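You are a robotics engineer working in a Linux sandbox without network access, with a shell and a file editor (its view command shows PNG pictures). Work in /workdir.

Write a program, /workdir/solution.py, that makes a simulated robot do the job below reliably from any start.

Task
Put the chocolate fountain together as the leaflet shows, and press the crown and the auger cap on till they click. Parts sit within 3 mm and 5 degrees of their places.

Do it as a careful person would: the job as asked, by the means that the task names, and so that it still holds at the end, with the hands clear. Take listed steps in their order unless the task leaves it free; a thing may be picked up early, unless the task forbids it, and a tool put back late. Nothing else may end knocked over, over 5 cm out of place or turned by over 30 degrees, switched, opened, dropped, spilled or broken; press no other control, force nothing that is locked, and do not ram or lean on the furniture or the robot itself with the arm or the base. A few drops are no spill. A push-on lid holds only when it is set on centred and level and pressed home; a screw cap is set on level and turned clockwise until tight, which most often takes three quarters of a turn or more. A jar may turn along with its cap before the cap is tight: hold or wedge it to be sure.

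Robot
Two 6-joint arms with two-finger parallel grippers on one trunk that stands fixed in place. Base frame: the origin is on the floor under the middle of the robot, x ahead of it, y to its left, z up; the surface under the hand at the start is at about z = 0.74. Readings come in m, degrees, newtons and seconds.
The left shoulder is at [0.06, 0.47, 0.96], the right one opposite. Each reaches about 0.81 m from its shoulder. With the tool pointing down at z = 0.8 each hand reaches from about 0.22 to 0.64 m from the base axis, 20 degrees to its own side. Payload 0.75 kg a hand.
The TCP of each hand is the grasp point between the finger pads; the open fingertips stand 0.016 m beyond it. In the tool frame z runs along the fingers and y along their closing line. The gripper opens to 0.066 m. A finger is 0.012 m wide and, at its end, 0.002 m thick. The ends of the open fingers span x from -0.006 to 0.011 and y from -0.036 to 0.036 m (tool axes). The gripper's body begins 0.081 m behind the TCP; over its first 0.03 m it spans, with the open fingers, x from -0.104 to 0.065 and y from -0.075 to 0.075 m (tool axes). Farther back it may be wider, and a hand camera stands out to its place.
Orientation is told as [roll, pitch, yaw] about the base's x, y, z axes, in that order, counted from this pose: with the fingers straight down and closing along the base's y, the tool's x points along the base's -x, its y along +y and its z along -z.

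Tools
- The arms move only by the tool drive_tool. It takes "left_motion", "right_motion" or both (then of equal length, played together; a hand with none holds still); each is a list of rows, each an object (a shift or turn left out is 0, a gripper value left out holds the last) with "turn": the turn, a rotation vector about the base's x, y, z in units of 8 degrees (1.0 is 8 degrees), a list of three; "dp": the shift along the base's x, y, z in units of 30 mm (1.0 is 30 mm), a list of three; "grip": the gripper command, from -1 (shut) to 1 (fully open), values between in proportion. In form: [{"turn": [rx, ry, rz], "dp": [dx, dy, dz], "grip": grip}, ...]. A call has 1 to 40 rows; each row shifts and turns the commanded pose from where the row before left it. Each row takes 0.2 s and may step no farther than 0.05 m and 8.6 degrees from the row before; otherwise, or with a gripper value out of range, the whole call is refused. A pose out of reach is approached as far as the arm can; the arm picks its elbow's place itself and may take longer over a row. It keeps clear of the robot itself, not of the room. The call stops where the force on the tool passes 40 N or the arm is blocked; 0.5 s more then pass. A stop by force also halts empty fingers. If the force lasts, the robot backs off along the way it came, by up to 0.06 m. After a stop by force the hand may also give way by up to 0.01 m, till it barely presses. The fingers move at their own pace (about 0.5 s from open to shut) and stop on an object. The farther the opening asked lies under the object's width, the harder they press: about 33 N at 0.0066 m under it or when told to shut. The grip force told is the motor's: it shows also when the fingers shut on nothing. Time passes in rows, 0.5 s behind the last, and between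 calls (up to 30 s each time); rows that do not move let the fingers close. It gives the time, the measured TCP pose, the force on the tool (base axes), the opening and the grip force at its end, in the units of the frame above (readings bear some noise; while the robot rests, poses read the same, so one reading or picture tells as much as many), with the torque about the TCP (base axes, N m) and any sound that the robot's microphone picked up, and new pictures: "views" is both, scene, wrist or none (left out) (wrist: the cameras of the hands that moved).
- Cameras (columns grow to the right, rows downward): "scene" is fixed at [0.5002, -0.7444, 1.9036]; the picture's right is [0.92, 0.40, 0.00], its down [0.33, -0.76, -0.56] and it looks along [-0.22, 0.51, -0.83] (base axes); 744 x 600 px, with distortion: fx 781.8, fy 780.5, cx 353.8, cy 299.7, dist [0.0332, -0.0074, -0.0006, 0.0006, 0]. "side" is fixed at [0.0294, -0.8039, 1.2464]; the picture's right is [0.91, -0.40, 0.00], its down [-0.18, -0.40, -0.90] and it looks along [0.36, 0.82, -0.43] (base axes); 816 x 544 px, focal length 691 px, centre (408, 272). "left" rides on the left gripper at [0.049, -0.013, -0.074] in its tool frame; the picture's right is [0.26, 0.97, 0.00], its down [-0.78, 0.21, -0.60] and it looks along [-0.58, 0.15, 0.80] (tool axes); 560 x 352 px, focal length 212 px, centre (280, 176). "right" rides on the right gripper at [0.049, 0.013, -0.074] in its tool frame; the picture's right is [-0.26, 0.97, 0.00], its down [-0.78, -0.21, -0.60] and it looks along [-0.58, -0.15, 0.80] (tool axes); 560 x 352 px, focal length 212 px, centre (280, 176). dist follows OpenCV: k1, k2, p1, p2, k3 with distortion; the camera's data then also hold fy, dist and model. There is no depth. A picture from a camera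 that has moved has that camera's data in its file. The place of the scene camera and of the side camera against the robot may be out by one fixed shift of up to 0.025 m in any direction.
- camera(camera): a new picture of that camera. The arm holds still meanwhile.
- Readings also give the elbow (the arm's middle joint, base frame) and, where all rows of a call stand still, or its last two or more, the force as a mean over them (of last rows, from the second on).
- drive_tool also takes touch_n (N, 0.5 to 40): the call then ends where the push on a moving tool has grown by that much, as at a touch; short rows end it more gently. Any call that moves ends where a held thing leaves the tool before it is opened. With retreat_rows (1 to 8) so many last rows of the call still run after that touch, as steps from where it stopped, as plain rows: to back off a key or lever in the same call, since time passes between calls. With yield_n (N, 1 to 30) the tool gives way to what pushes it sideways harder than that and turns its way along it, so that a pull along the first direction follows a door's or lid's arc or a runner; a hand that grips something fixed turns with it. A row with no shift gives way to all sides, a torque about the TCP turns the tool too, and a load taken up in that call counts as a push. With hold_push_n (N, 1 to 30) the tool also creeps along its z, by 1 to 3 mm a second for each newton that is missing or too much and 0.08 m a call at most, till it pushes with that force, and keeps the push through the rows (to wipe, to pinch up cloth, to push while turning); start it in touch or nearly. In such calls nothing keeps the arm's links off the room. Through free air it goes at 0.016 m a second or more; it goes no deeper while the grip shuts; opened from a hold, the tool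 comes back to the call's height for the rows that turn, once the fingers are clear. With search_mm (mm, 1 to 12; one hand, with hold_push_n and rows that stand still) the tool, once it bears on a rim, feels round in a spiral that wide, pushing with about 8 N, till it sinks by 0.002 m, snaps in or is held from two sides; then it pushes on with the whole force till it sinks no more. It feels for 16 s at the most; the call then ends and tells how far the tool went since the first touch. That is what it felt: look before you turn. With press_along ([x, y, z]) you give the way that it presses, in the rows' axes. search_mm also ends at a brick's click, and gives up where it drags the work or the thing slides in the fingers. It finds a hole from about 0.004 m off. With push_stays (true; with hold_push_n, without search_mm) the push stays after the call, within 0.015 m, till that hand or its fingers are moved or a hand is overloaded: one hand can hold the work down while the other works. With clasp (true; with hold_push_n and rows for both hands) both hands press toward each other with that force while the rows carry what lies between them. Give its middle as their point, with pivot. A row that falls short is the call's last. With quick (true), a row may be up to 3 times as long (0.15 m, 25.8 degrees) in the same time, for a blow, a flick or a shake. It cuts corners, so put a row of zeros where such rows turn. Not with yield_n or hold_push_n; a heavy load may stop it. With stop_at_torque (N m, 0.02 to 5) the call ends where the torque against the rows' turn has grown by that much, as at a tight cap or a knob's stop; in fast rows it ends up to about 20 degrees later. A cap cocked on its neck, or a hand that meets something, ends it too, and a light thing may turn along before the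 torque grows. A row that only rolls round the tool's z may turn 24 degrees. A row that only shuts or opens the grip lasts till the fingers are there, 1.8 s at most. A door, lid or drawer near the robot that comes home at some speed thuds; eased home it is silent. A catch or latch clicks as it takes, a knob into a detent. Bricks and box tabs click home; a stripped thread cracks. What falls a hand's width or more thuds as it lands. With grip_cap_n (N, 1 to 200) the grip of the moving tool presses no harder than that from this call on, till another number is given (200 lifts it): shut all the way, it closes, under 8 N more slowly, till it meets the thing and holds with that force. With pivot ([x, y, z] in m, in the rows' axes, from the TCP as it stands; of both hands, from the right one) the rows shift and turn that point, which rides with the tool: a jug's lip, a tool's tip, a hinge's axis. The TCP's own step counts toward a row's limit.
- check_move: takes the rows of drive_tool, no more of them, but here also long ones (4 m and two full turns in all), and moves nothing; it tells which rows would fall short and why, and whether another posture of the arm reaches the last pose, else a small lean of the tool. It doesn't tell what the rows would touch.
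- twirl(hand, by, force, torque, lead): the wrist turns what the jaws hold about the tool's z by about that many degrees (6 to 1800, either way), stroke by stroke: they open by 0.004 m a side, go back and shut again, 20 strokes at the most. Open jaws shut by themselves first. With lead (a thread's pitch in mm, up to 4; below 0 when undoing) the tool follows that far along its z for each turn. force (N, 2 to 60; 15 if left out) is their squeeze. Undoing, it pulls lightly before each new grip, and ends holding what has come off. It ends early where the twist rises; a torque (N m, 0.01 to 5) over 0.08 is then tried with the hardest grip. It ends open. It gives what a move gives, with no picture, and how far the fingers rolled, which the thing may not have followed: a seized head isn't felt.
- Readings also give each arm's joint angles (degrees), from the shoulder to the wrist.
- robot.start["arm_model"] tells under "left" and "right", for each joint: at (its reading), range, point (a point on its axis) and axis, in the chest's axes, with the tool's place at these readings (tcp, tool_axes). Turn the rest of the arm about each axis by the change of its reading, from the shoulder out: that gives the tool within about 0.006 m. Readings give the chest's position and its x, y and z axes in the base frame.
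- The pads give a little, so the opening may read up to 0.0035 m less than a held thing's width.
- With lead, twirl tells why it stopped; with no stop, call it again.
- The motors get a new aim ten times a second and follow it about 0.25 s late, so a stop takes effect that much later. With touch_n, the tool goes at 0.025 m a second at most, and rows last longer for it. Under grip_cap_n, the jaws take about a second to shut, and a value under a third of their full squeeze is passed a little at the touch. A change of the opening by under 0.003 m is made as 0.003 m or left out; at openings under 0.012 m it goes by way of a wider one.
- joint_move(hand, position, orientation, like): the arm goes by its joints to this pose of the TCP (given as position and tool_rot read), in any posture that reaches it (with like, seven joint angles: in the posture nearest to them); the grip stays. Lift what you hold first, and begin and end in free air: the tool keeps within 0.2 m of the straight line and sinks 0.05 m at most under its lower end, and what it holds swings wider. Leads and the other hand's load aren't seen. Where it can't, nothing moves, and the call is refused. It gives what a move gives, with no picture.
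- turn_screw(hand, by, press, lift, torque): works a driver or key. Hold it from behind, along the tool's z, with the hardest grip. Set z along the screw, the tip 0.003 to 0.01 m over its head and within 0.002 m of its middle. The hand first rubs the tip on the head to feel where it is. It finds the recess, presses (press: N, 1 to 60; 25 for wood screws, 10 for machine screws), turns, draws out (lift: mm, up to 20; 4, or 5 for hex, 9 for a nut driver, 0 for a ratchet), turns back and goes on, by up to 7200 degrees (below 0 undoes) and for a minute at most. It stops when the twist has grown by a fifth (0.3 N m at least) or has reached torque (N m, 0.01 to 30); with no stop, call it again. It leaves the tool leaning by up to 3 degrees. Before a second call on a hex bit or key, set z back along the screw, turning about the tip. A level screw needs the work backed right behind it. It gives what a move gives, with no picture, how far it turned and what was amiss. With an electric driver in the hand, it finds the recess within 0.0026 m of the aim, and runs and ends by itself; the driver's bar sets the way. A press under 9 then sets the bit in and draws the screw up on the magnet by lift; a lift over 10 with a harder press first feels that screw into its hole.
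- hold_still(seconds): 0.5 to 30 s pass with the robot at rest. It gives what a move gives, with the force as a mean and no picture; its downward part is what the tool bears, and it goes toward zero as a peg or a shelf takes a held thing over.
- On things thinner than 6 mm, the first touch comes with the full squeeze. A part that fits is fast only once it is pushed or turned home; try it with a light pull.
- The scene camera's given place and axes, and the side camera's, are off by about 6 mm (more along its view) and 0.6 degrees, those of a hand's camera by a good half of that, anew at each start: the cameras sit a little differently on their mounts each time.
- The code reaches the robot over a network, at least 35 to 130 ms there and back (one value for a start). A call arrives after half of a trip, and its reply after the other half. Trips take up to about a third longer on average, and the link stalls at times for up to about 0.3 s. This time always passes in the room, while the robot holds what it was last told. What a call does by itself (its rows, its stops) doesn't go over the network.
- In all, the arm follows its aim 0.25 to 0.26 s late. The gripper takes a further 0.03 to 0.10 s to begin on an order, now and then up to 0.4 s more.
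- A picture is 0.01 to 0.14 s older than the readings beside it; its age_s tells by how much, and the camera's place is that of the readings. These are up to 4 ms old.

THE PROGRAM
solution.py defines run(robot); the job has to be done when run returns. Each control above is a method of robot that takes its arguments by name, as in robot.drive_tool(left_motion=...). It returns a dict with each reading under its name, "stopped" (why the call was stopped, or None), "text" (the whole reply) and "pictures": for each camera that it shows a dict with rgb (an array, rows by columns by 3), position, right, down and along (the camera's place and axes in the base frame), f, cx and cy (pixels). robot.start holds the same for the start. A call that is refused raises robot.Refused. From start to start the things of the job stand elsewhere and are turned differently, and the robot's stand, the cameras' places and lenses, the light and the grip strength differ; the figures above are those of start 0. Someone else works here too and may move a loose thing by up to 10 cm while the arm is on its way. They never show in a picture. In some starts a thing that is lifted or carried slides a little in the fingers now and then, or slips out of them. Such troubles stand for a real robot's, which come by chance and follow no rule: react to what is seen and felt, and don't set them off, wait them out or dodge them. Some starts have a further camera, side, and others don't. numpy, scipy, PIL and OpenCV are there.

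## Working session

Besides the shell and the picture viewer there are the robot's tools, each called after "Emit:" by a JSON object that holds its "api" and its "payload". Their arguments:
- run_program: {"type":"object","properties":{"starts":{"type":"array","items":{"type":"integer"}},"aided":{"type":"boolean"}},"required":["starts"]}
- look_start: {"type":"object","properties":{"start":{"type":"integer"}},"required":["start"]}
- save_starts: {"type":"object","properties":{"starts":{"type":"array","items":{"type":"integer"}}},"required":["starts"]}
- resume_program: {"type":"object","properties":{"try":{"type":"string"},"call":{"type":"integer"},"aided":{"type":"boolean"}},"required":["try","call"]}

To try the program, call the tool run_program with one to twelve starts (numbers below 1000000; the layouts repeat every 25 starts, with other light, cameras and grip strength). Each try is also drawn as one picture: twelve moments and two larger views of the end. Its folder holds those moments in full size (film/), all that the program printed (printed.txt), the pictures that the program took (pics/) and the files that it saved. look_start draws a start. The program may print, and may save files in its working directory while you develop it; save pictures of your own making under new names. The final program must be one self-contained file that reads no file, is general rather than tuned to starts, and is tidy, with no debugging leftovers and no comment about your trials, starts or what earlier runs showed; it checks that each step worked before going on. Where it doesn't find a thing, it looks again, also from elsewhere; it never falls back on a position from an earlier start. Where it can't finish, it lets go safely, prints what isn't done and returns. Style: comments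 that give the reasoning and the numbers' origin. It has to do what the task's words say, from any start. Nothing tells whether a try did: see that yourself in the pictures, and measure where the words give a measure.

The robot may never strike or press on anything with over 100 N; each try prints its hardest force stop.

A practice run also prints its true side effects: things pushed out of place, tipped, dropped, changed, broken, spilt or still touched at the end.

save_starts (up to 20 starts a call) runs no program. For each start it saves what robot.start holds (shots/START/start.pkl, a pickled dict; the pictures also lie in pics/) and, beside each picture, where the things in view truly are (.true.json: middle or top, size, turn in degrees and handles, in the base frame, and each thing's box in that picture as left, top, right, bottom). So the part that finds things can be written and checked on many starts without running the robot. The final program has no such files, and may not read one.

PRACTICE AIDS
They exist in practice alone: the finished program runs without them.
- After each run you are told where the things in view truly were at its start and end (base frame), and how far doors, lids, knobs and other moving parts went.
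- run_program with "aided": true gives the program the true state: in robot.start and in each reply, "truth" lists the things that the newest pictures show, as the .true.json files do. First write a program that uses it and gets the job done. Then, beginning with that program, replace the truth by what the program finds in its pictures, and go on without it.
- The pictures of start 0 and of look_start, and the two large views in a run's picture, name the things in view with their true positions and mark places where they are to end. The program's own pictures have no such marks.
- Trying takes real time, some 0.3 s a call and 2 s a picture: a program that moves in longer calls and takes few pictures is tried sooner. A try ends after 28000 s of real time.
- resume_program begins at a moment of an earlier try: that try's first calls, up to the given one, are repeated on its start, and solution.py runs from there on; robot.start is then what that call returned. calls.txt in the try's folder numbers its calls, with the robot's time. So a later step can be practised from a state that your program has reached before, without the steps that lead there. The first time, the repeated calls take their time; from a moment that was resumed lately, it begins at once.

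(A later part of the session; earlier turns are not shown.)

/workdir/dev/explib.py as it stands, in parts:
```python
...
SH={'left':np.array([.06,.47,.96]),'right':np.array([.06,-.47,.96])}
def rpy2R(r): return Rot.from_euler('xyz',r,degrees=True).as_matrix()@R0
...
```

```bash
cd /workdir; ls runs/004_start0 runs/004_start0/*/ | head -90 | tr '\n' ' '; sed -n '1p;3,200p' runs/004_start0/printed.txt | cut -c1-200 | head -78
```

```text
runs/004_start0: calls.txt film film.png log.pkl pics printed.txt solution.py  runs/004_start0/film/: 00_0s.png 01_11s.png 02_21s.png 03_26s.png 04_36s.png 05_48s.png 06_59s.png 07_70s.png 08_80s.png 09_86s.png 10_98s.png 11_101s.png  runs/004_start0/pics/: 000_left.json 000_left.png 000_right.json 000_right.png 000_scene.json 000_scene.png 000_side.json 000_side.png 001_right.json 001_right.png 043_right.json 043_right.png 046_right.json 046_right.png 050_right.json 050_right.png 052_right.json 052_right.png 055_right.json 055_right.png 058_right.json 058_right.png 061_right.json 061_right.png 065_right.json 065_right.png 068_right.json 068_right.png 072_right.json 072_right.png 074_right.json 074_right.png 078_right.json 078_right.png 080_right.json 080_right.png 084_left.json 084_left.png 088_left.json 088_left.png 090_scene.json 090_scene.png 091_side.json 091_side.png /workdir/runs/004_start0 ['.link', 'solution.py', 'printed.txt', 'pics'] ['Refused', 'start']
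1  right cmd [ 0.2613 -0.2234  1.0896] err mm [-0.2  3.1 -0.8] deg [-0.1  0.3  0. ] F [4.1, 5.4, 3.2] w 0.066 0.1 t 1.6 1.4s 
time_s: 1.6
left_position: [0.2813, 0.0649, 1.0717]
left_tool_rot: [0.9, 0.5, -0.3]
left_force: [-0.7, 2.0, -0.4]
left_ft_torque: [0.03, -0.03, 0.04]
left_grip_width: 0.066
left_grasp_force: 0.1
left_joint angles: [61.3, 22.7, 0.0, 56.2, 0.0, 102.1, 61.0]
left_elbow: [0.1419, 0.32, 1.2139]
right_position: [0.2611, -0.2203, 1.0888]
right_tool_rot: [-0.9, 0.7, 0.2]
right_force: [4.1, 5.4, 3.2]
right_ft_torque: [-0.09, 0.14, -0.01]
right_grip_width: 0.066
right_grasp_force: 0.1
right_joint angles: [51.2, -6.4, 0.0, 91.9, 0.0, 95.7, 50.9]
right_elbow: [0.076, -0.4499, 1.2649]
right joints allow a turn about the tool's z of: [120.0, -220.0]
chest position: [-0.0001, 0.0001, 0.96]
chest axes: [[1.0, 0.0, 0.0], [0.0, 1.0, 0.0], [0.0, 0.0, 1.0]]
2  right cmd [ 0.2613 -0.2234  1.0896] err mm [-0.3  3.  -0.8] deg [-0.1  0.3  0. ] F [4.8, 5.5, 3.8] w 0.066 0.1 t 2.6 0.6s 
3  right cmd [ 0.2613 -0.2234  1.0896] err mm [-0.3  2.9 -0.9] deg [-0.1  0.3  0. ] F [3.5, 5.9, 2.5] w 0.066 0.0 t 3.6 0.7s 
4  right cmd [ 0.2623 -0.2234  1.0896] err mm [-1.2  2.7 -0.8] deg [-0.1  0.3  0.1] F [1.9, 3.2, 0.8] w 0.066 0.0 t 4.6 0.6s 
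5  right cmd [ 0.2633 -0.2234  1.0896] err mm [-1.2  2.  -0.9] deg [-0.1  0.3  0. ] F [0.6, 0.7, -0.9] w 0.066 0.1 t 5.6 0.6s 
6  right cmd [ 0.2643 -0.2234  1.0896] err mm [-1.6  1.3 -0.6] deg [-0.1  0.3  0. ] F [0.1, 0.9, -1.6] w 0.066 0.0 t 6.6 1.0s 
7  right cmd [ 0.2653 -0.2234  1.0896] err mm [-1.4  0.6 -0.5] deg [-0.1  0.3  0. ] F [-2.6, -1.8, -3.0] w 0.066 0.0 t 7.7 0.7s 
8  right cmd [ 0.2663 -0.2234  1.0896] err mm [-2.   0.4 -0.3] deg [-0.   0.2 -0. ] F [-1.1, -1.2, -2.1] w 0.066 0.2 t 8.7 0.7s 
9  right cmd [ 0.2673 -0.2234  1.0896] err mm [-1.9  0.2  0.3] deg [ 0.1  0.1 -0. ] F [-2.7, -2.7, -3.6] w 0.066 0.0 t 9.7 0.7s 
10  right cmd [ 0.2663 -0.2234  1.0896] err mm [-0.8  0.3  0.4] deg [ 0.1  0.1 -0. ] F [-0.2, -0.3, -0.6] w 0.066 0.1 t 10.7 0.7s 
11  right cmd [ 0.2653 -0.2234  1.0896] err mm [0.2 0.3 0.5] deg [ 0.1  0.1 -0. ] F [-0.7, -0.1, -1.7] w 0.066 0.0 t 11.7 1.0s 
12  right cmd [ 0.2643 -0.2234  1.0896] err mm [1.2 0.3 0.6] deg [ 0.1  0.1 -0. ] F [2.9, 2.3, 1.4] w 0.066 0.0 t 12.7 0.6s 
13  right cmd [ 0.2633 -0.2234  1.0896] err mm [1.  0.9 0.6] deg [ 0.1  0.1 -0. ] F [3.0, 2.9, 2.4] w 0.066 0.0 t 13.7 0.6s 
14  right cmd [ 0.2623 -0.2234  1.0896] err mm [ 1.   0.7 -0.3] deg [-0.1  0.2  0. ] F [5.2, 5.1, 3.1] w 0.066 0.0 t 14.7 0.6s 
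15  right cmd [ 0.2613 -0.2234  1.0896] err mm [1.  1.2 0. ] deg [-0.   0.2 -0. ] F [3.6, 5.1, 1.6] w 0.066 0.1 t 15.7 0.7s 
16  right cmd [ 0.2613 -0.2224  1.0896] err mm [0.9 0.2 0. ] deg [-0.   0.2 -0. ] F [1.8, 0.8, 0.4] w 0.066 0.0 t 16.7 1.0s 
17  right cmd [ 0.2613 -0.2214  1.0896] err mm [ 0.4 -0.7  0.1] deg [-0.   0.2 -0. ] F [1.3, 1.5, -0.3] w 0.066 0.0 t 17.7 0.7s 
18  right cmd [ 0.2613 -0.2204  1.0896] err mm [ 0.2 -1.5  0.2] deg [-0.   0.2 -0. ] F [-0.2, 0.0, -1.0] w 0.066 0.2 t 18.7 0.6s 
19  right cmd [ 0.2613 -0.2194  1.0896] err mm [-0.2 -1.5  0.8] deg [ 0.1  0.1 -0. ] F [-1.5, -3.1, -3.2] w 0.066 0.0 t 19.7 0.6s 
20  right cmd [ 0.2613 -0.2184  1.0896] err mm [-0.5 -1.7  1.7] deg [ 0.2  0.  -0. ] F [-2.1, -4.4, -4.3] w 0.066 0.1 t 20.7 0.6s 
21  right cmd [ 0.2613 -0.2174  1.0896] err mm [-0.8 -2.1  2.3] deg [ 0.3 -0.1 -0. ] F [-2.6, -3.6, -3.8] w 0.066 0.0 t 21.8 0.9s 
22  right cmd [ 0.2613 -0.2174  1.0906] err mm [-0.8 -2.   1.5] deg [ 0.3 -0.1 -0. ] F [-3.0, -3.7, -3.4] w 0.066 0.0 t 22.8 0.7s 
23  right cmd [ 0.2613 -0.2174  1.0916] err mm [-0.7 -2.2  0.9] deg [ 0.3 -0.1 -0. ] F [-3.6, -4.2, -4.2] w 0.066 0.1 t 23.8 0.7s 
24  right cmd [ 0.2613 -0.2174  1.0926] err mm [-1.1 -2.2  0.4] deg [ 0.2 -0.1 -0. ] F [-2.2, -5.0, -4.0] w 0.066 0.1 t 24.8 0.6s 
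25  right cmd [ 0.2613 -0.2174  1.0936] err mm [-0.9 -2.2  0.9] deg [ 0.2  0.  -0. ] F [-2.3, -4.1, -4.3] w 0.066 0.0 t 25.8 0.6s 
26  right cmd [ 0.2613 -0.2174  1.0946] err mm [-1.1 -2.   1.4] deg [ 0.3 -0.1 -0. ] F [-3.5, -4.2, -4.3] w 0.066 0.1 t 26.8 1.0s 
27  right cmd [ 0.2613 -0.2174  1.0956] err mm [-1.3 -2.1  0.7] deg [ 0.2  0.  -0. ] F [-3.5, -3.6, -3.8] w 0.066 0.1 t 27.8 0.6s 
28  right cmd [ 0.2613 -0.2174  1.0946] err mm [-1.3 -2.   1.8] deg [ 0.2  0.  -0. ] F [-2.7, -3.9, -2.3] w 0.066 0.1 t 28.8 0.7s 
29  right cmd [ 0.2613 -0.2174  1.0936] err mm [-1.1 -1.8  2.5] deg [ 0.2  0.  -0. ] F [-1.9, -4.1, -1.6] w 0.066 0.0 t 29.8 0.6s 
30  right cmd [ 0.2613 -0.2174  1.0926] err mm [-0.7 -1.2  3.7] deg [ 0.4 -0.2 -0. ] F [0.3, -0.4, 2.0] w 0.066 0.1 t 30.8 0.6s 
31  right cmd [ 0.2613 -0.2174  1.0916] err mm [-0.6 -1.2  4.6] deg [ 0.4 -0.2 -0. ] F [1.4, 1.4, 2.8] w 0.066 0.1 t 31.8 0.9s 
32  right cmd [ 0.2613 -0.2174  1.0906] err mm [-0.3 -0.7  5.2] deg [ 0.5 -0.2 -0. ] F [0.1, 0.6, 1.9] w 0.066 0.0 t 32.8 0.6s 
33  right cmd [ 0.2613 -0.2174  1.0896] err mm [-0.5 -0.9  5.4] deg [ 0.5 -0.2 -0. ] F [0.9, 1.6, 3.0] w 0.066 0.0 t 33.8 0.6s 
34  left cmd [0.25 0.25 1.08] err mm [-0.9  0.   4.7] deg [-0.3  0.5 -0.4] F [2.5, -4.3, 3.1] w 0.066 0.1 t 36.0 1.3s 
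35  right cmd [ 0.3504 -0.0079  0.946 ] err mm [-2.5 -5.2 -2.7] deg [-0.4  1.2 -0.1] F [-4.5, -6.8, -0.6] w 0.066 0.0 t 39.3 2.2s 
36 fountain base right cmd [ 0.3504 -0.0079  0.886 ] err mm [-1.8 -3.   2.9] deg [0.1 0.9 0.2] F [0.3, 0.7, 2.2] w 0.066 0.0 t 40.7 1.2s 
37  right cmd [ 0.3504 -0.0079  0.946 ] err mm [ -1.9  -1.7 -12.1] deg [-1.3  1.5  0.9] F [5.6, 7.4, -1.7] w 0.066 0.0 t 42.4 0.9s 
38 fountain base right cmd [ 0.3504 -0.0079  0.886 ] err mm [-1.9 -2.   1.6] deg [-0.   0.7  0.9] F [-0.6, 1.1, 2.9] w 0.066 0.1 t 43.8 1.5s 
39  right cmd [ 0.3504 -0.0079  0.966 ] err mm [ -4.   -3.8 -15.8] deg [-1.6  1.8  1. ] F [1.3, 1.7, -4.8] w 0.066 0.1 t 45.2 0.9s 
40  right cmd [ 0.3901 -0.1724  0.865 ] err mm [-1.9 -2.1  0.1] deg [0.5 1.  0.2] F [-3.2, -3.8, 0.7] w 0.066 0.1 t 47.6 1.2s 
41 large tier right cmd [ 0.3901 -0.1724  0.805 ] err mm [-0.5 -1.9  4. ] deg [0.7 0.6 0.3] F [0.9, 0.7, 2.8] w 0.066 0.1 t 48.8 1.2s 
42  right cmd [ 0.3901 -0.1724  0.865 ] err mm [-2.1 -3.3 -5.7] deg [-0.3  1.5  0. ] F [5.5, 4.6, -3.0] w 0.066 0.0 t 50.6 0.9s 
43 large tier right cmd [ 0.3901 -0.1724  0.805 ] err mm [-1.  -1.   4.4] deg [0.6 0.5 0.7] F [0.8, 0.1, 2.2] w 0.066 0.1 t 51.8 0.9s 
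44  right cmd [ 0.3901 -0.1724  0.865 ] err mm [ -2.2  -3.9 -49.4] deg [-10.6  12.    0.6] F [4.4, 3.9, -4.2] w 0.066 0.1 t 53.0 0.7s 
45 large tier right cmd [ 0.3901 -0.1724  0.805 ] err mm [-1.3 -3.4 11.3] deg [-10.2  11.8   0.3] F [1.7, 1.2, -1.0] w 0.066 0.1 t 53.8 1.0s 
46  right cmd [ 0.3901 -0.1724  0.885 ] err mm [-4.1 -4.7  3.6] deg [-10.8  12.5   0.2] F [0.5, -0.6, -5.0] w 0.066 0.1 t 55.4 0.8s 
47  right cmd [ 0.3876 -0.2829  0.85  ] err mm [-1.9 -1.2 15.5] deg [-7.1 13.2  0. ] F [-5.7, -3.7, 0.5] w 0.066 0.1 t 58.0 1.4s 
48 auger cap right cmd [ 0.3876 -0.2829  0.79  ] err mm [-0.5 -1.  18.1] deg [-6.9 12.9  0. ] F [0.2, 1.1, 2.4] w 0.066 0.0 t 59.2 0.9s 
49  right cmd [ 0.3876 -0.2829  0.85  ] err mm [-2.  -1.4 11. ] deg [-7.6 13.7  0.3] F [5.3, 2.5, -3.0] w 0.066 0.0 t 61.6 1.4s 
50 auger cap right cmd [ 0.3876 -0.2829  0.79  ] err mm [ 0.1 -1.4 23. ] deg [-7.2 12.7 -0.1] F [1.4, 0.1, 3.8] w 0.066 0.0 t 62.8 0.9s 
51  right cmd [ 0.3876 -0.2829  0.87  ] err mm [-4.  -1.5 12.9] deg [-7.8 14.1  0.3] F [0.9, -0.1, -5.2] w 0.066 0.0 t 64.4 0.8s 
52  right cmd [ 0.4069 -0.3648  0.851 ] err mm [-3.6  0.1 20.8] deg [-3.8 14.5  0.2] F [-6.2, -1.6, 0.3] w 0.066 0.1 t 66.8 1.5s 
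53 fountain crown right cmd [ 0.4069 -0.3648  0.791 ] err mm [-0.6  0.5 22.6] deg [-3.8 14.1  0.2] F [0.9, 0.8, 3.5] w 0.066 0.1 t 68.0 0.9s 
54  right cmd [ 0.4069 -0.3648  0.851 ] err mm [-2.3  0.1 16.3] deg [-4.4 15.4  0.5] F [5.5, 2.0, -2.5] w 0.066 0.1 t 70.4 1.3s 
55 fountain crown right cmd [ 0.4069 -0.3648  0.791 ] err mm [ 0.2  0.6 23.7] deg [-4.2 14.3 -0. ] F [1.0, 0.2, 2.9] w 0.066 0.1 t 71.6 1.3s 
56  right cmd [ 0.4069 -0.3648  0.871 ] err mm [-6.  -0.4 14.1] deg [-4.4 15.7  0.4] F [0.0, 0.0, -4.8] w 0.066 0.1 t 73.0 0.8s 
57  right cmd [ 0.2816 -0.3448  0.865 ] err mm [-1.4 -1.4 21.5] deg [-7.  13.3 -0.1] F [-5.0, -2.0, 0.2] w 0.066 0.0 t 75.5 1.2s 
```

```bash
cd /workdir; cat > dev/mont.py <<'E'
import sys,cv2,numpy as np,os
def mont(ims,cols,out,scale=1,labels=None):
    ims=[cv2.resize(i,None,fx=scale,fy=scale,interpolation=cv2.INTER_CUBIC if scale>1 else cv2.INTER_AREA) if scale!=1 else i.copy() for i in ims]
    H=max(i.shape[0] for i in ims);W=max(i.shape[1] for i in ims)
    rows=(len(ims)+cols-1)//cols
    M=np.zeros((rows*H,cols*W,3),np.uint8)
    for k,i in enumerate(ims):
        if labels: cv2.putText(i,str(labels[k]),(4,14),0,0.5,(0,255,255),1)
        M[k//cols*H:k//cols*H+i.shape[0],k%cols*W:k%cols*W+i.shape[1]]=i
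    cv2.imwrite(out,M)
if __name__=='__main__':
    cols=int(sys.argv[1]);sc=float(sys.argv[2]);fs=sys.argv[3:]
    mont([cv2.imread(f) for f in fs],cols,'/workdir/pics/m.png',sc,[os.path.basename(f) for f in fs])
E
python3 -c "
import pickle
L=pickle.load(open('runs/004_start0/log.pkl','rb'))
print(L[44][2]['text']); print(L[44][2].keys())
"; python3 dev/mont.py 3 1.1 $(ls runs/004_start0/pics/0[4-8]*t.png)
```

```text
time_s: 53.0
left_position: [0.2488, 0.251, 1.084]
left_tool_rot: [-0.5, -19.6, -30.2]
left_force: [1.9, -1.6, 0.5]
left_ft_torque: [-0.01, -0.04, 0.03]
left_grip_width: 0.066
left_grasp_force: 0.1
left_joint angles: [54.4, -25.1, 0.0, 112.2, -7.7, 74.9, 24.9]
left_elbow: [0.017, 0.53, 1.257]
right_position: [0.3879, -0.1763, 0.8156]
right_tool_rot: [0.3, -34.0, 42.4]
right_force: [4.4, 3.9, -4.2]
right_ft_torque: [-0.06, 0.12, 0.12]
right_grip_width: 0.066
right_grasp_force: 0.1
right_joint angles: [41.5, 18.9, 0.0, 125.4, 25.5, 2.0, -26.3]
right_elbow: [0.1752, -0.368, 1.2249]
right hand out of reach, approached as far as the arm can: row 2 (row 2: the arm can't take that pose from this posture; short by 0.014 m and 4.0 degrees)
right joints allow a turn about the tool's z of: [260.0, -170.0]
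chest position: [-0.0001, 0.0001, 0.96]
chest axes: [[1.0, 0.0, 0.0], [0.0, 1.0, 0.0], [0.0, 0.0, 1.0]]
dict_keys(['stopped', 'text', 'time_s', 'left_position', 'left_tool_rot', 'left_force', 'left_ft_torque', 'left_grip_width', 'left_grasp_force', 'left_joint angles', 'left_elbow', 'right_position', 'right_tool_rot', 'right_force', 'right_ft_torque', 'right_grip_width', 'right_grasp_force', 'right_joint angles', 'right_elbow', 'right hand out of reach, approached as far as the arm can', "right joints allow a turn about the tool's z of", 'chest position', 'chest axes', 'truth', 'pictures'])
```

View /workdir/pics/m.png

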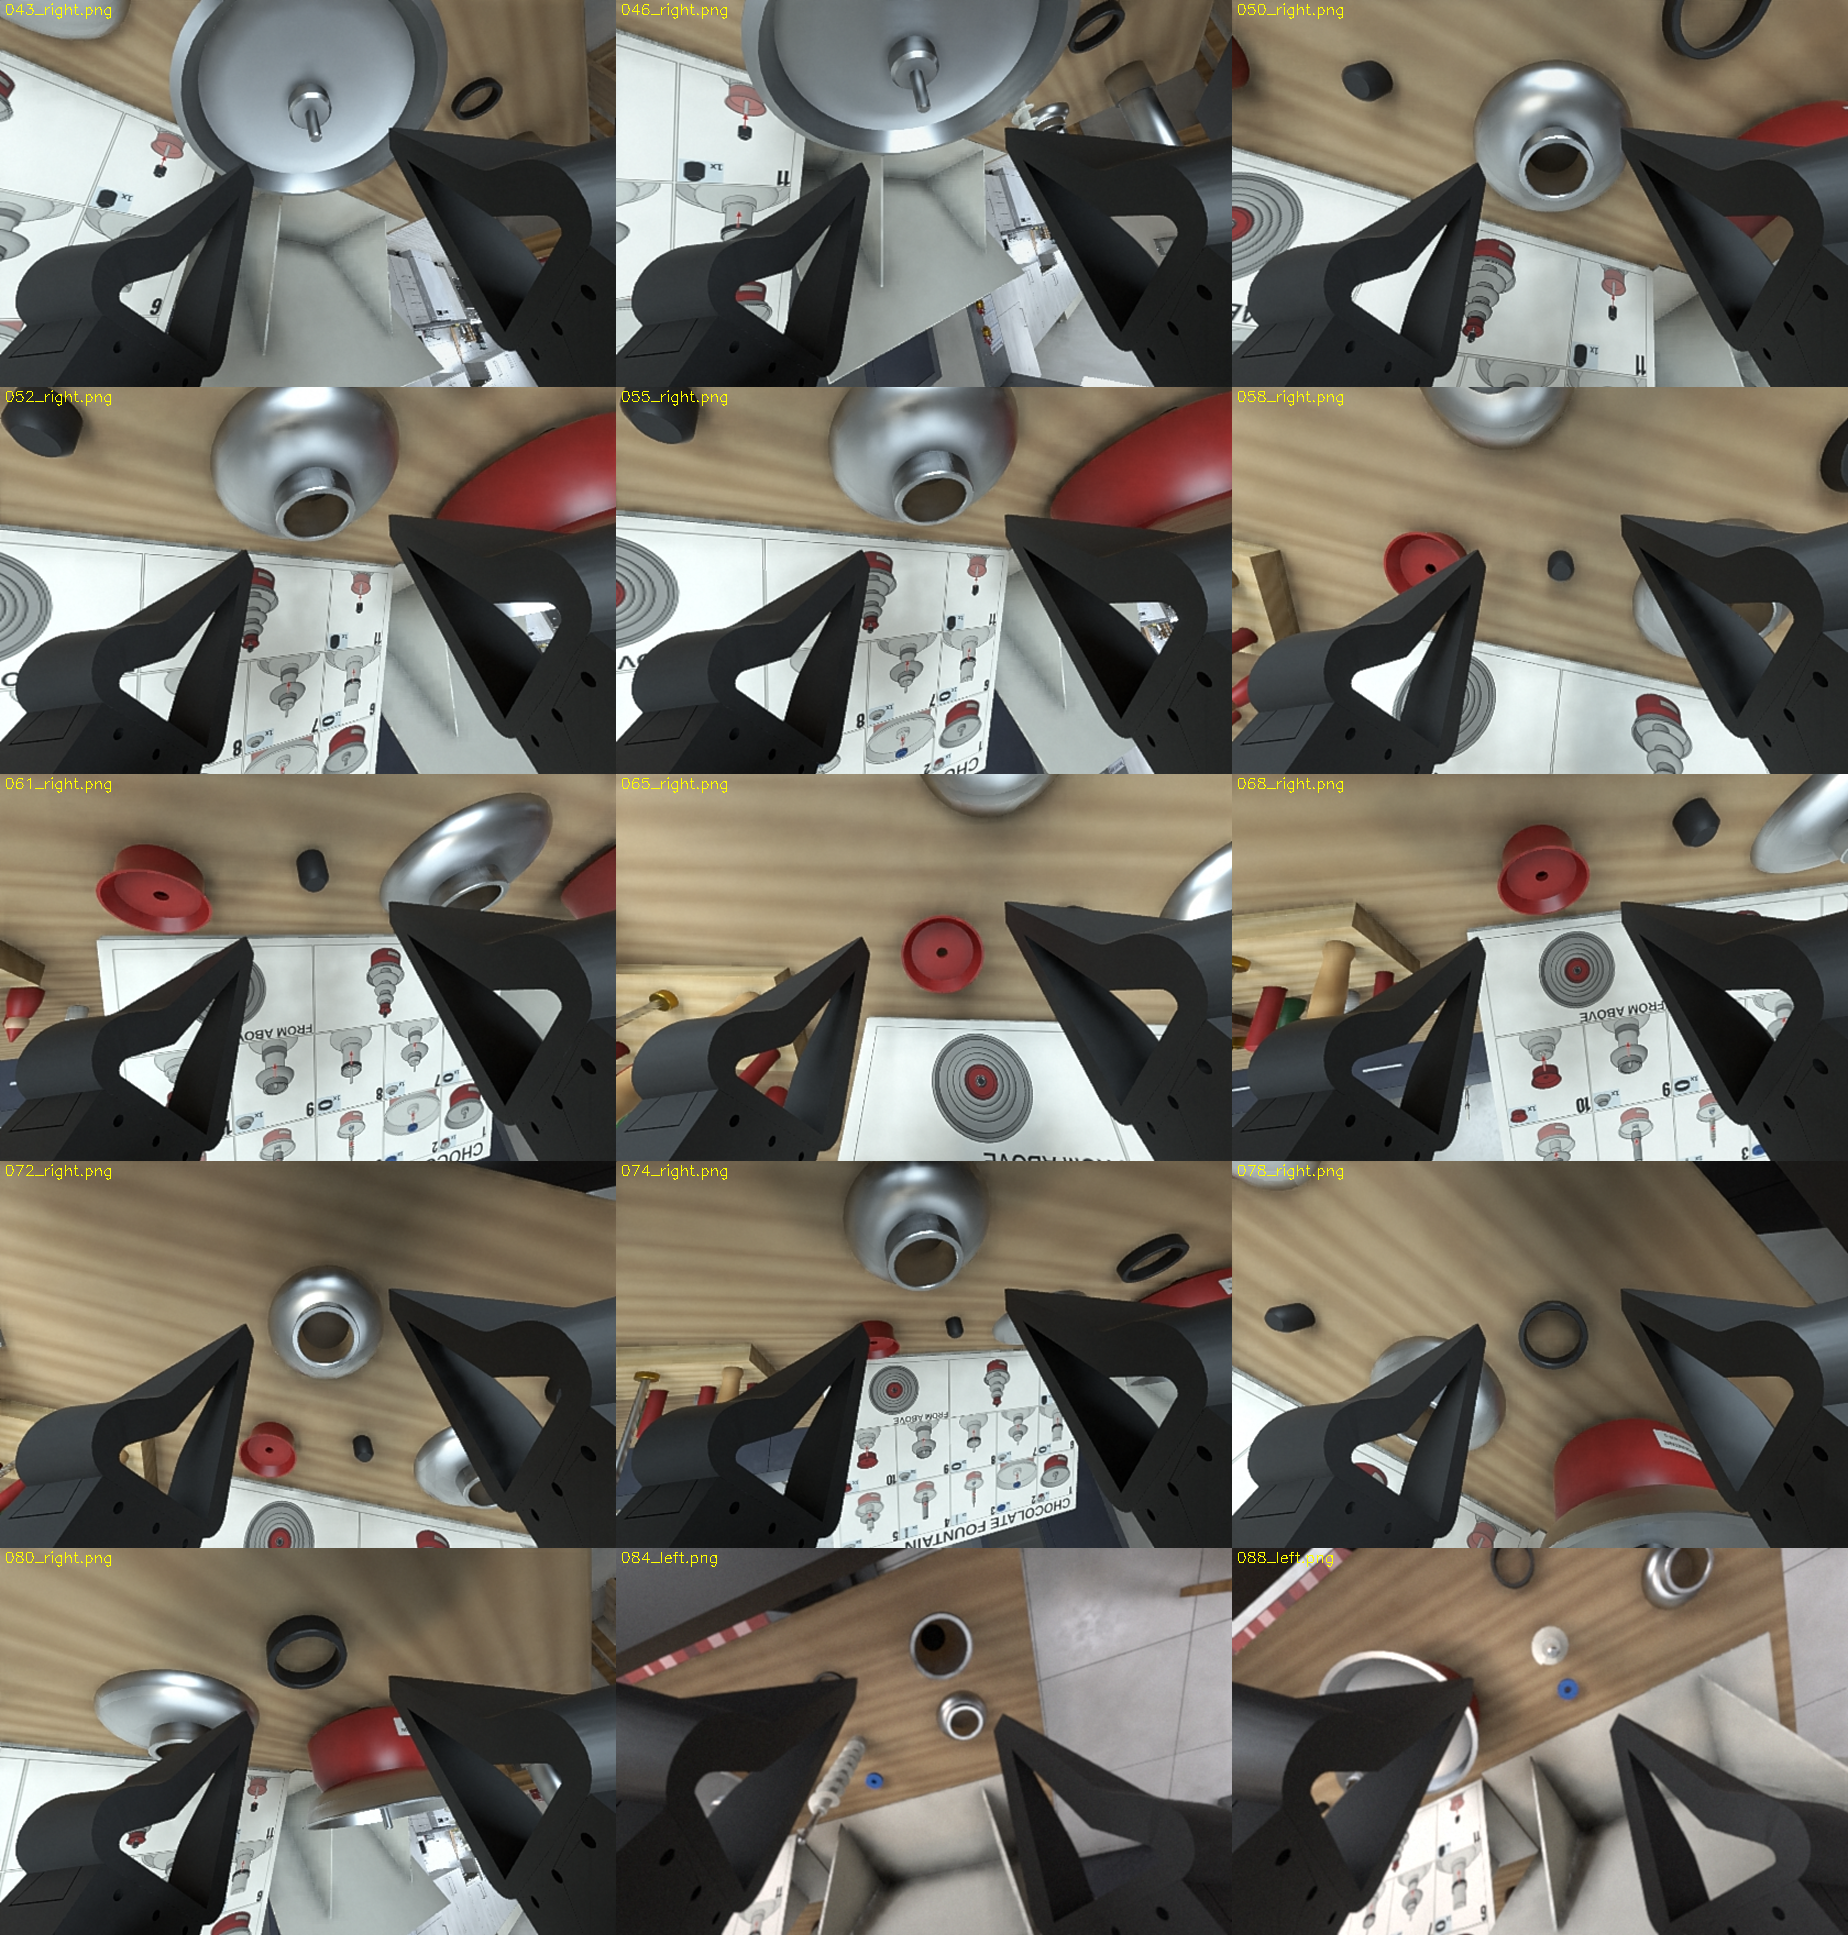

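```bash
cd /workdir; python3 - <<'E'
import sys; sys.path.insert(0,'dev')
from mont import *
from explib import *
ims=[];lab=[]
for s in range(1,9):
    for h in ('left','right'):
        ims.append(cv2.imread(f'shots/{s}/pics/000_{h}.png')); lab.append(f'{s}{h}')
mont(ims,4,'pics/m.png',0.85,lab)
for s in range(6):
    st=pickle.load(open(f'shots/{s}/start.pkl','rb'))
    for h in ('left','right'):
        R=rpy2R(st[h+'_tool_rot']);p=np.array(st[h+'_position']);c=st['pictures'][h]
        print(s,h,np.round(R.T@(c['position']-p),4),np.round(R.T@c['right'],3),np.round(R.T@c['along'],3),c['f'],c['cx'],c['cy'],c.get('dist'))
E
```

```text
0 left [ 0.0484 -0.0111 -0.0749] [ 0.256  0.966 -0.001] [-0.577  0.154  0.802] 211.5 280.0 176.0 None
0 right [ 0.049   0.0132 -0.0744] [-0.256  0.967 -0.001] [-0.577 -0.152  0.803] 211.5 280.0 176.0 None
1 left [ 0.0499 -0.0142 -0.0744] [ 0.254  0.967 -0.001] [-0.577  0.152  0.803] 211.5 280.0 176.0 None
1 right [ 0.0482  0.0124 -0.0744] [-0.257  0.966 -0.001] [-0.575 -0.152  0.804] 211.5 280.0 176.0 None
2 left [ 0.0475 -0.0145 -0.0748] [0.257 0.966 0.001] [-0.578  0.153  0.802] 211.5 280.0 176.0 None
2 right [ 0.0477  0.013  -0.0743] [-0.255  0.967  0.001] [-0.577 -0.153  0.802] 211.5 280.0 176.0 None
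3 left [ 0.0473 -0.0113 -0.0746] [ 0.255  0.967 -0.   ] [-0.577  0.153  0.802] 211.5 280.0 176.0 None
3 right [ 0.0491  0.0133 -0.0745] [-0.256  0.967  0.001] [-0.577 -0.153  0.802] 211.5 280.0 176.0 None
4 left [ 0.0471 -0.012  -0.0746] [ 0.256  0.967 -0.001] [-0.576  0.153  0.803] 211.5 280.0 176.0 None
4 right [ 0.0486  0.0135 -0.0739] [-0.258  0.966 -0.   ] [-0.577 -0.154  0.802] 211.5 280.0 176.0 None
5 left [ 0.0472 -0.0118 -0.0746] [0.257 0.966 0.001] [-0.577  0.152  0.803] 211.5 280.0 176.0 None
5 right [ 0.049   0.0132 -0.0741] [-0.255  0.967  0.001] [-0.577 -0.153  0.802] 211.5 280.0 176.0 None
```

View /workdir/pics/m.png

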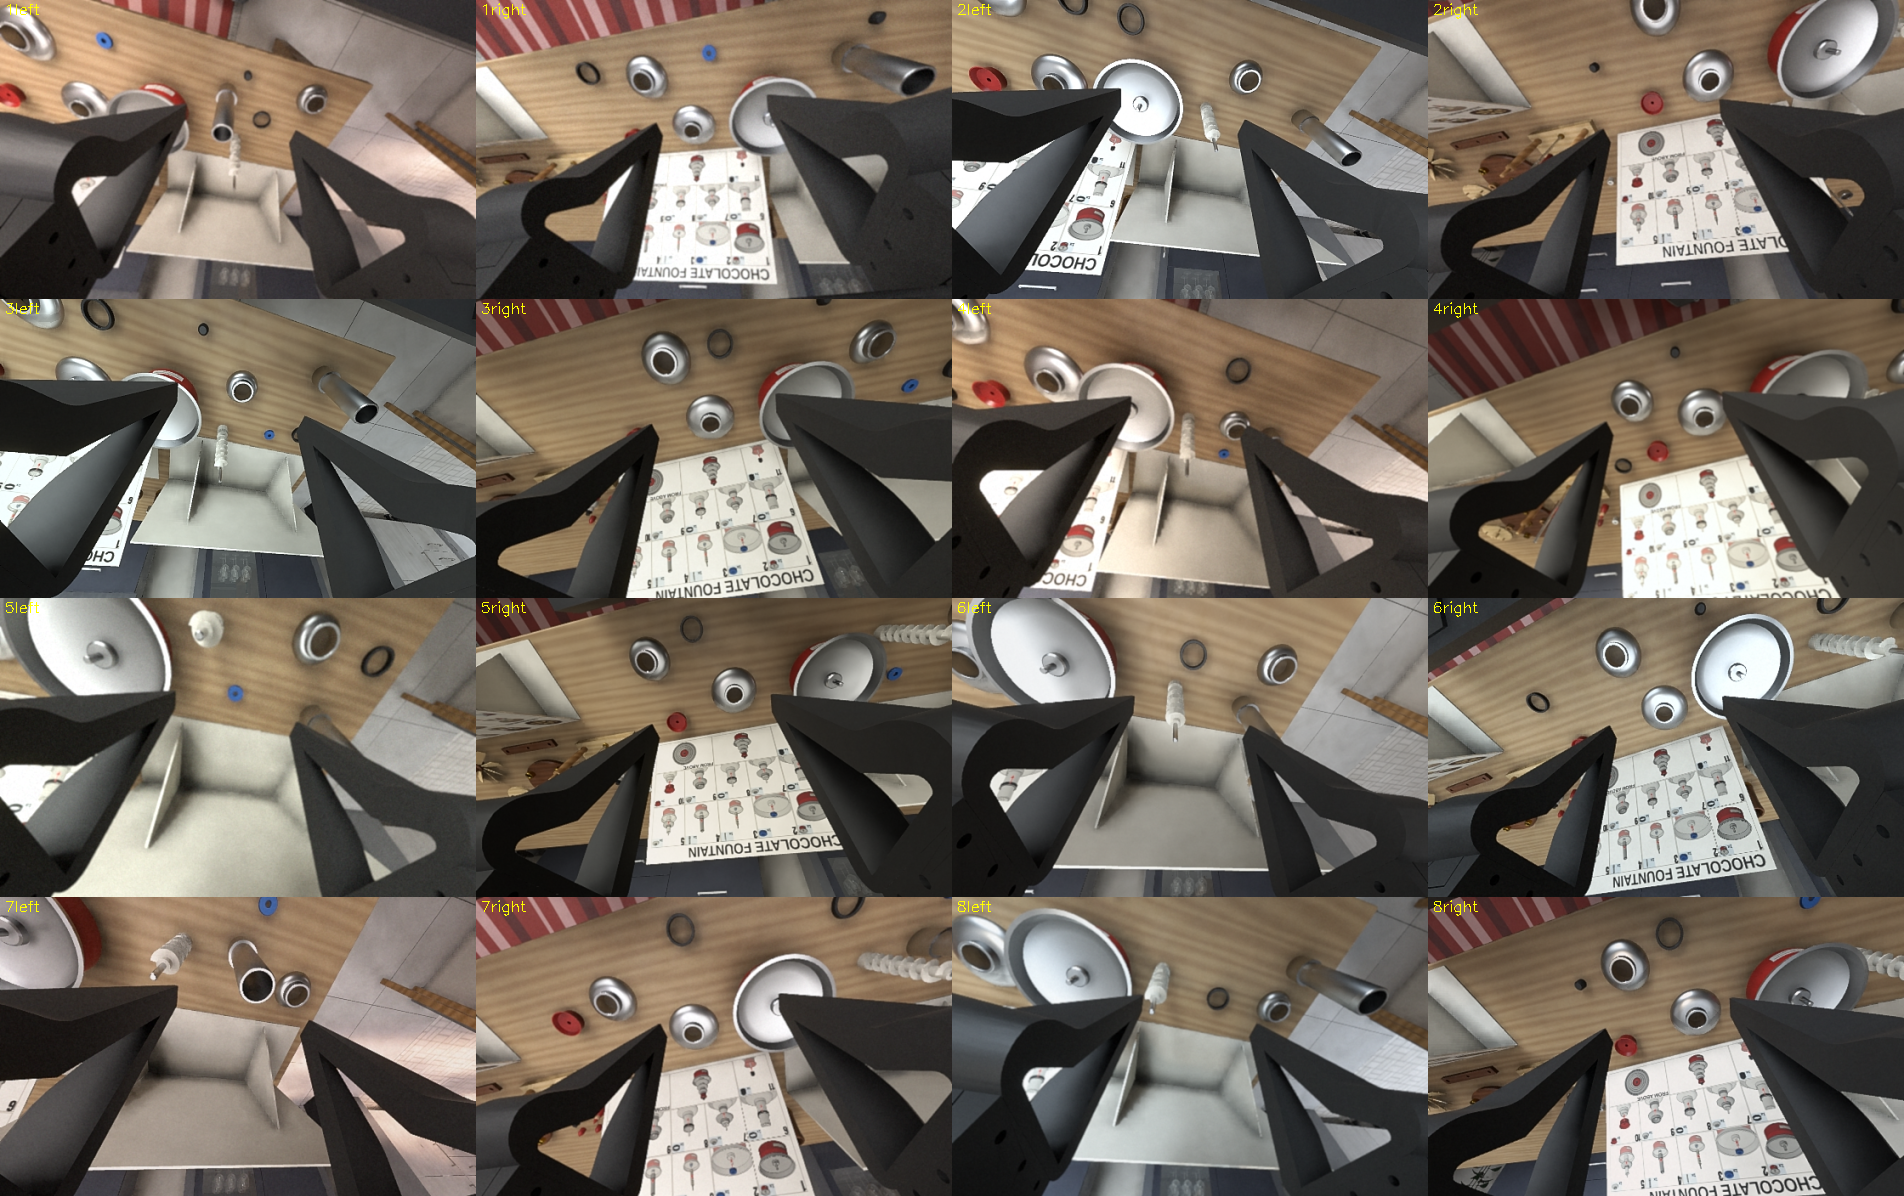

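```bash
cd /workdir; cat >> dev/explib.py <<'E'
def rx(a): c,s=np.cos(a),np.sin(a); return np.array([[1,0,0],[0,c,-s],[0,s,c]])
def ry(a): c,s=np.cos(a),np.sin(a); return np.array([[c,0,s],[0,1,0],[-s,0,c]])
def rz(a): c,s=np.cos(a),np.sin(a); return np.array([[c,-s,0],[s,c,0],[0,0,1]])
SG={'left':-1,'right':1}
CT=np.array([[0,0,1],[0,1,0],[-1,0,0.]])
def fk(h,q):
    s=SG[h]; R=rz(s*q[0])@ry(q[1]); p=SH[h]+R@[.06,0,.3]
    R=R@ry(q[2]-np.pi/2); p=p+R@[.3,0,0]
    R=R@rx(s*q[3])@ry(q[4])@rx(s*q[5])@CT
    return p+R@[0,0,.1998],R
def ik(h,p,R,like=None):
    s=SG[h]; w=np.asarray(p)-R[:,2]*.1998-SH[h]; az=np.arctan2(w[1],w[0]); r=np.hypot(w[0],w[1]); d=np.hypot(r,w[2]); a=np.hypot(.06,.3); b=.3
    if d>a+b: return None
    el=np.arctan2(w[2],r); up=el+np.arccos((a*a+d*d-b*b)/(2*a*d)); fo=el-np.arccos((b*b+d*d-a*a)/(2*b*d))
    q1=np.pi/2-up-np.arctan2(.06,.3); q2=np.pi/2-fo-q1
    M=(rz(az)@ry(-fo)).T@R@CT.T
    q4=np.arccos(np.clip(M[0,0],-1,1)); q3=np.arctan2(M[1,0],-M[2,0]); q5=np.arctan2(M[0,1],M[0,2])
    if abs(q4)<1e-6: q3=0; q5=np.arctan2(M[2,1],M[1,1])
    wrap=lambda a:(a+np.pi)%(2*np.pi)-np.pi
    c=[np.array([s*az,q1,q2,s*q3,q4,s*q5]),np.array([s*az,q1,q2,s*wrap(q3+np.pi),-q4,s*wrap(q5+np.pi)])]
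    if like is None: like=np.zeros(6)
    return min(c,key=lambda q:abs(q[3]-like[3]))
def Q(r,h): return np.radians(np.delete(r[h+'_joint angles'],2))
E
python3 - <<'E'
import sys; sys.path.insert(0,'dev')
from explib import *
np.set_printoptions(suppress=True,linewidth=200)
L=pickle.load(open('runs/004_start0/log.pkl','rb'))
for i in list(range(0,44,2))+[66,67,70]:
    n,k,r,cmd=L[i]
    h='right' if i<60 else 'left'
    q=Q(r,h); p,R=fk(h,q); Rm=rpy2R(r[h+'_tool_rot'])
    s=f"{i} fk-read {np.round((p-r[h+'_position'])*1e3,1)} {np.round(Rot.from_matrix(R@Rm.T).as_rotvec(degrees=True),2)}"
    if cmd: s+=f" q-qcmd {np.round(np.degrees(q-ik(h,*cmd[h],q)),2)}"
    if h in r['pictures']:
        c=r['pictures'][h]; s+=f" cam {np.round(Rm.T@(c['position']-np.array(r[h+'_position']))*1e3,1)}"
    print(s)
for s in range(5):
    st=pickle.load(open(f'shots/{s}/start.pkl','rb'))
    for h in SH:
        p,R=fk(h,Q(st,h)); print(s,h,np.round((p-st[h+'_position'])*1e3,1),np.round(Rot.from_matrix(R@rpy2R(st[h+'_tool_rot']).T).as_rotvec(degrees=True),2))
E
```

```text
0 fk-read [ 0.1  0.7 -0.2] [0.02 0.06 0.1 ] cam [ 49.   13.2 -74.4]
2 fk-read [ 0.2  0.6 -0.2] [-0.03  0.06  0.09] q-qcmd [ 0.3   0.72 -0.58  0.2   0.19  0.22]
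4 fk-read [ 0.2  0.2 -0.2] [-0.03  0.06 -0.01] q-qcmd [ 0.34  0.5  -0.35  0.2   0.18  0.26]
6 fk-read [0.1 0.7 0.2] [ 0.05 -0.    0.09] q-qcmd [ 0.31  0.26 -0.2   0.2   0.16  0.23]
8 fk-read [ 0.2  0.2 -0.1] [-0.05  0.1  -0.  ] q-qcmd [0.19 0.02 0.07 0.21 0.15 0.21]
10 fk-read [-0.2  0.4  0.2] [0.01 0.08 0.1 ] q-qcmd [ 0.09  0.02 -0.13  0.21  0.15  0.01]
12 fk-read [-0.2  0.4 -0. ] [0.01 0.08 0.1 ] q-qcmd [-0.19  0.26 -0.4   0.2   0.16 -0.27]
14 fk-read [ 0.4  0.6 -0.1] [ 0.05  0.1  -0.01] q-qcmd [-0.16  0.5  -0.45  0.2   0.18 -0.14]
16 fk-read [0.1 0.3 0.2] [ 0.03  0.03 -0.  ] q-qcmd [-0.21  0.27 -0.33  0.2   0.18 -0.19]
18 fk-read [-0.1  0.7 -0. ] [0.03 0.03 0.1 ] q-qcmd [-0.23 -0.02 -0.01  0.19  0.15 -0.31]
20 fk-read [0.3 0.3 0. ] [ 0.06  0.04 -0.  ] q-qcmd [-0.25 -0.32  0.01  0.19  0.13 -0.23]
22 fk-read [-0.1  0.5  0.3] [0.03 0.08 0.1 ] q-qcmd [-0.16 -0.48  0.18  0.19  0.02 -0.24]
24 fk-read [0.4 0.4 0.4] [ 0.07 -0.    0.09] q-qcmd [-0.16 -0.51  0.4   0.09 -0.16 -0.24]
26 fk-read [-0.   0.5 -0. ] [-0.11  0.06  0.09] q-qcmd [-0.06 -0.45  0.23  0.09  0.05 -0.14]
28 fk-read [0.1 0.4 0.1] [-0.01 -0.04  0.09] q-qcmd [-0.06 -0.45  0.13  0.09  0.15 -0.14]
30 fk-read [ 0.1  0.4 -0.4] [-0.13  0.1   0.09] q-qcmd [-0.06 -0.31 -0.3   0.09  0.34 -0.14]
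32 fk-read [ 0.3  0.3 -0.4] [-0.01  0.05 -0.  ] q-qcmd [-0.16 -0.28 -0.62  0.19  0.42 -0.14]
34 fk-read [ 0.4  0.4 -0.3] [ 0.01  0.01 -0.  ] q-qcmd [-0.16 -0.26 -0.63  0.19  0.52 -0.14]
36 fk-read [0.4 0.7 0.3] [ 0.07 -0.1   0.03] q-qcmd [-0.36 -0.58  0.26  1.3   0.62 -1.2 ] cam [ 48.7  13.5 -74.3]
38 fk-read [-0.4  0.6 -0.2] [-0.02  0.04  0.06] q-qcmd [-0.36 -0.43  0.19  4.9   0.75 -5.3 ] cam [ 48.2  13.4 -74.1]
40 fk-read [ 0.2  0.  -0.5] [-0.08  0.04  0.04] q-qcmd [-0.53 -0.12  0.3   1.2   0.32 -1.3 ]
42 fk-read [ 0.5  0.  -0.4] [-0.07  0.03  0.08] q-qcmd [-0.63  0.62  0.02  3.2   0.76 -3.3 ]
66 fk-read [ 0.2 -0.2  0.1] [-0.04  0.01 -0.01] q-qcmd [-0.92 -0.76  0.1   1.1   0.66 -0.8 ]
67 fk-read [ 0.6 -0.6  0.4] [-0.02 -0.01  0.01] q-qcmd [-0.92 -0.82 -0.69  1.1   1.01 -1.  ] cam [ 49.3 -11.3 -74.7]
70 fk-read [-0.  -0.4  0. ] [-0.03  0.02 -0.12] q-qcmd [-0.63 -0.51 -0.39  1.1   0.8  -0.2 ] cam [ 49.9 -11.3 -74.6]
0 left [ 0.4  0.2 -0.1] [0.09 0.04 0.  ]
0 right [ 0.1  0.7 -0.2] [0.02 0.06 0.1 ]
1 left [ 0.4 -0.1 -0.8] [0.16 0.04 0.  ]
1 right [ 0.2  0.2 -0.3] [0.   0.16 0.  ]
2 left [ 0.3 -0.2  0.3] [-0.06  0.02 -0.02]
2 right [ 0.6  0.2 -0.4] [-0.04  0.15  0.1 ]
3 left [ 0.3 -0.2 -0.8] [0.08 0.05 0.  ]
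3 right [-0.   0.4  0.5] [0.02 0.02 0.1 ]
4 left [ 0.4 -0.2 -0.1] [0.   0.06 0.  ]
4 right [ 0.3  0.5 -0.3] [ 0.01  0.06 -0.01]
```

```bash
cd /workdir; python3 - <<'E'
import sys; sys.path.insert(0,'dev')
from explib import *
np.set_printoptions(suppress=True,linewidth=200)
L=pickle.load(open('runs/004_start0/log.pkl','rb'))
def jac(h,q):
    p,R=fk(h,q);J=np.zeros((6,6))
    for j in range(6):
        d=np.zeros(6);d[j]=1e-6;p2,R2=fk(h,q+d);J[:3,j]=(p2-p)/1e-6;J[3:,j]=Rot.from_matrix(R2@R.T).as_rotvec()/1e-6
    return J
for i in [1,3,6,9,12,15,18,21,24,27,30]+list(range(33,44))+[65,66,67,68,69,70,71]:
    n,k,r,cmd=L[i]
    h='right' if i<60 and i!=34 else 'left'
    q=Q(r,h)
    tau=jac(h,q).T@np.r_[r[h+'_force'],r[h+'_ft_torque']]
    print(i,np.round(np.degrees(q),1),'q-qcmd',np.round(np.degrees(q-ik(h,*cmd[h],q)),2),'tau',np.round(tau,2),[x for x in r if 'reach' in x or 'short' in x])
E
```

```text
1 [51.2 -6.4 91.9  0.  95.7 50.9] q-qcmd [ 0.3   0.72 -0.58  0.2   0.19  0.22] tau [ 0.05  0.   -1.98  0.09 -1.18  0.01] []
3 [51.2 -6.5 92.   0.  95.7 50.9] q-qcmd [ 0.3   0.62 -0.48  0.2   0.19  0.22] tau [ 0.28  0.26 -1.75  0.26 -1.16  0.03] []
6 [50.8 -6.5 91.9  0.  95.7 50.5] q-qcmd [ 0.31  0.26 -0.2   0.2   0.16  0.23] tau [ 0.14  0.52  0.25  0.14 -0.25  0.02] []
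9 [50.3 -6.5 91.7  0.  95.7 50. ] q-qcmd [ 0.22 -0.1  -0.    0.21  0.14  0.14] tau [0.06 0.65 1.72 0.13 0.74 0.05] []
12 [50.3 -6.5 91.7  0.  95.7 50. ] q-qcmd [-0.19  0.26 -0.4   0.2   0.16 -0.27] tau [-0.24  0.12 -0.95 -0.1  -0.62 -0.  ] []
15 [50.8 -6.7 92.   0.  95.7 50.5] q-qcmd [-0.1   0.42 -0.48  0.2   0.19 -0.18] tau [ 0.14  0.18 -1.68  0.14 -1.36 -0.  ] []
18 [51.  -6.7 92.   0.  95.7 50.7] q-qcmd [-0.23 -0.02 -0.01  0.19  0.15 -0.31] tau [ 0.08  0.28  0.29  0.05 -0.   -0.03] []
21 [51.3 -6.7 91.6  0.  95.8 51.1] q-qcmd [-0.26 -0.46  0.07  0.19  0.22 -0.24] tau [-0.06  0.51  1.77  0.01  0.76 -0.01] []
24 [51.4 -6.7 91.3 -0.1 96.  51.1] q-qcmd [-0.16 -0.51  0.4   0.09 -0.16 -0.24] tau [-0.46  0.4   1.92 -0.23  0.87  0.01] []
27 [51.5 -6.6 90.7 -0.1 96.7 51.2] q-qcmd [-0.06 -0.47  0.44  0.09 -0.05 -0.14] tau [ 0.19  0.39  1.81  0.14  0.83 -0.03] []
30 [51.5 -6.5 90.6 -0.1 96.5 51.2] q-qcmd [-0.06 -0.31 -0.3   0.09  0.34 -0.14] tau [-0.19 -0.52 -0.43 -0.08  0.17  0.03] []
33 [51.4 -6.5 90.8  0.  96.2 51.2] q-qcmd [-0.16 -0.26 -0.73  0.19  0.62 -0.14] tau [ 0.12 -0.56 -1.04  0.01 -0.19 -0.02] []
34 [ 54.4 -24.9 112.   -7.7  74.9  24.9] q-qcmd [-0.46  0.13 -1.02  0.91  0.99 -1.03] tau [ 0.27 -0.24 -1.94 -0.01 -1.1  -0.02] []
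35 [57.5 25.7 78.2  0.9 57.1 -0.5] q-qcmd [-0.36 -0.33  0.83  0.9   0.5  -0.5 ] tau [ 0.15  0.44  2.32 -0.04  1.56 -0.06] []
36 [57.5 29.2 83.4  1.3 47.7 -1.2] q-qcmd [-0.36 -0.58  0.26  1.3   0.62 -1.2 ] tau [ 0.09 -1.12 -0.86 -0.06 -0.16 -0.05] []
37 [57.5 18.6 98.   2.8 25.4 -3.2] q-qcmd [-0.36  1.27 -0.23  2.8   0.96 -3.2 ] tau [-0.4   0.87 -1.85 -0.09 -1.07 -0.04] []
38 [ 57.5  22.6 102.5   4.9  15.4  -5.3] q-qcmd [-0.36 -0.43  0.19  4.9   0.75 -5.3 ] tau [ 0.66 -1.42 -1.08  0.   -0.24 -0.07] []
39 [57.5 16.9 97.   2.9 28.5 -3.3] q-qcmd [-0.36  1.09  0.64  2.9   0.68 -3.3 ] tau [-0.15  2.41  1.14  0.03  0.08  0.06] []
40 [41.5 24.7 93.8  1.2 62.  -1.3] q-qcmd [-0.53 -0.12  0.3   1.2   0.32 -1.3 ] tau [-0.33  0.08  1.43 -0.08  0.91  0.03] []
41 [41.5 30.4 96.5  1.2 53.2 -1.6] q-qcmd [-0.53 -0.55  0.18  1.2   0.46 -1.6 ] tau [-0.04 -1.26 -0.95  0.01 -0.07  0.  ] []
42 [ 41.4  13.  120.    3.2  18.4  -3.3] q-qcmd [-0.63  0.62  0.02  3.2   0.76 -3.3 ] tau [-0.15  0.77 -1.61  0.04 -0.8   0.05] []
43 [ 41.4  20.4 122.1  10.2   7.6 -10.9] q-qcmd [ -0.63  -0.81   0.21  10.2    0.71 -10.9 ] tau [-0.12 -0.93 -0.75 -0.08 -0.19 -0.07] []
65 [ 54.3 -25.3 112.3  -7.7  74.9  24.9] q-qcmd [-0.56 -0.27 -0.72  0.91  0.99 -1.03] tau [ 0.1   0.03 -0.39 -0.01 -0.29 -0.01] []
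66 [ 32.9 -10.1 110.    1.1  90.1  -0.8] q-qcmd [-0.92 -0.76  0.1   1.1   0.66 -0.8 ] tau [-0.04  0.44  1.99  0.01  0.69 -0.02] []
67 [ 32.9  -6.9 117.7   1.1  78.7  -1. ] q-qcmd [-0.92 -0.82 -0.69  1.1   1.01 -1.  ] tau [ 0.23 -0.81 -0.8   0.2   0.26  0.02] []
68 [ 32.9  -9.  109.9   1.1  90.1  -0.8] q-qcmd [-0.92  0.34 -0.    1.1   0.66 -0.8 ] tau [ 0.    0.86  0.73  0.01 -0.4   0.  ] []
69 [ 42.8  23.6  65.2   1.1 101.5   0. ] q-qcmd [-0.63 -0.31  0.22  1.1   0.39  0.  ] tau [0.14 1.14 2.91 0.07 1.65 0.  ] []
70 [42.8 24.4 74.5  1.1 91.  -0.2] q-qcmd [-0.63 -0.51 -0.39  1.1   0.8  -0.2 ] tau [-0.23 -1.23 -1.25 -0.01 -0.16  0.  ] []
71 [ 42.8  24.4  65.1   1.1 101.6  -0.2] q-qcmd [-0.63  0.49  0.12  1.1   0.49 -0.2 ] tau [-0.31  1.08  1.64 -0.11  0.61 -0.01] []
```

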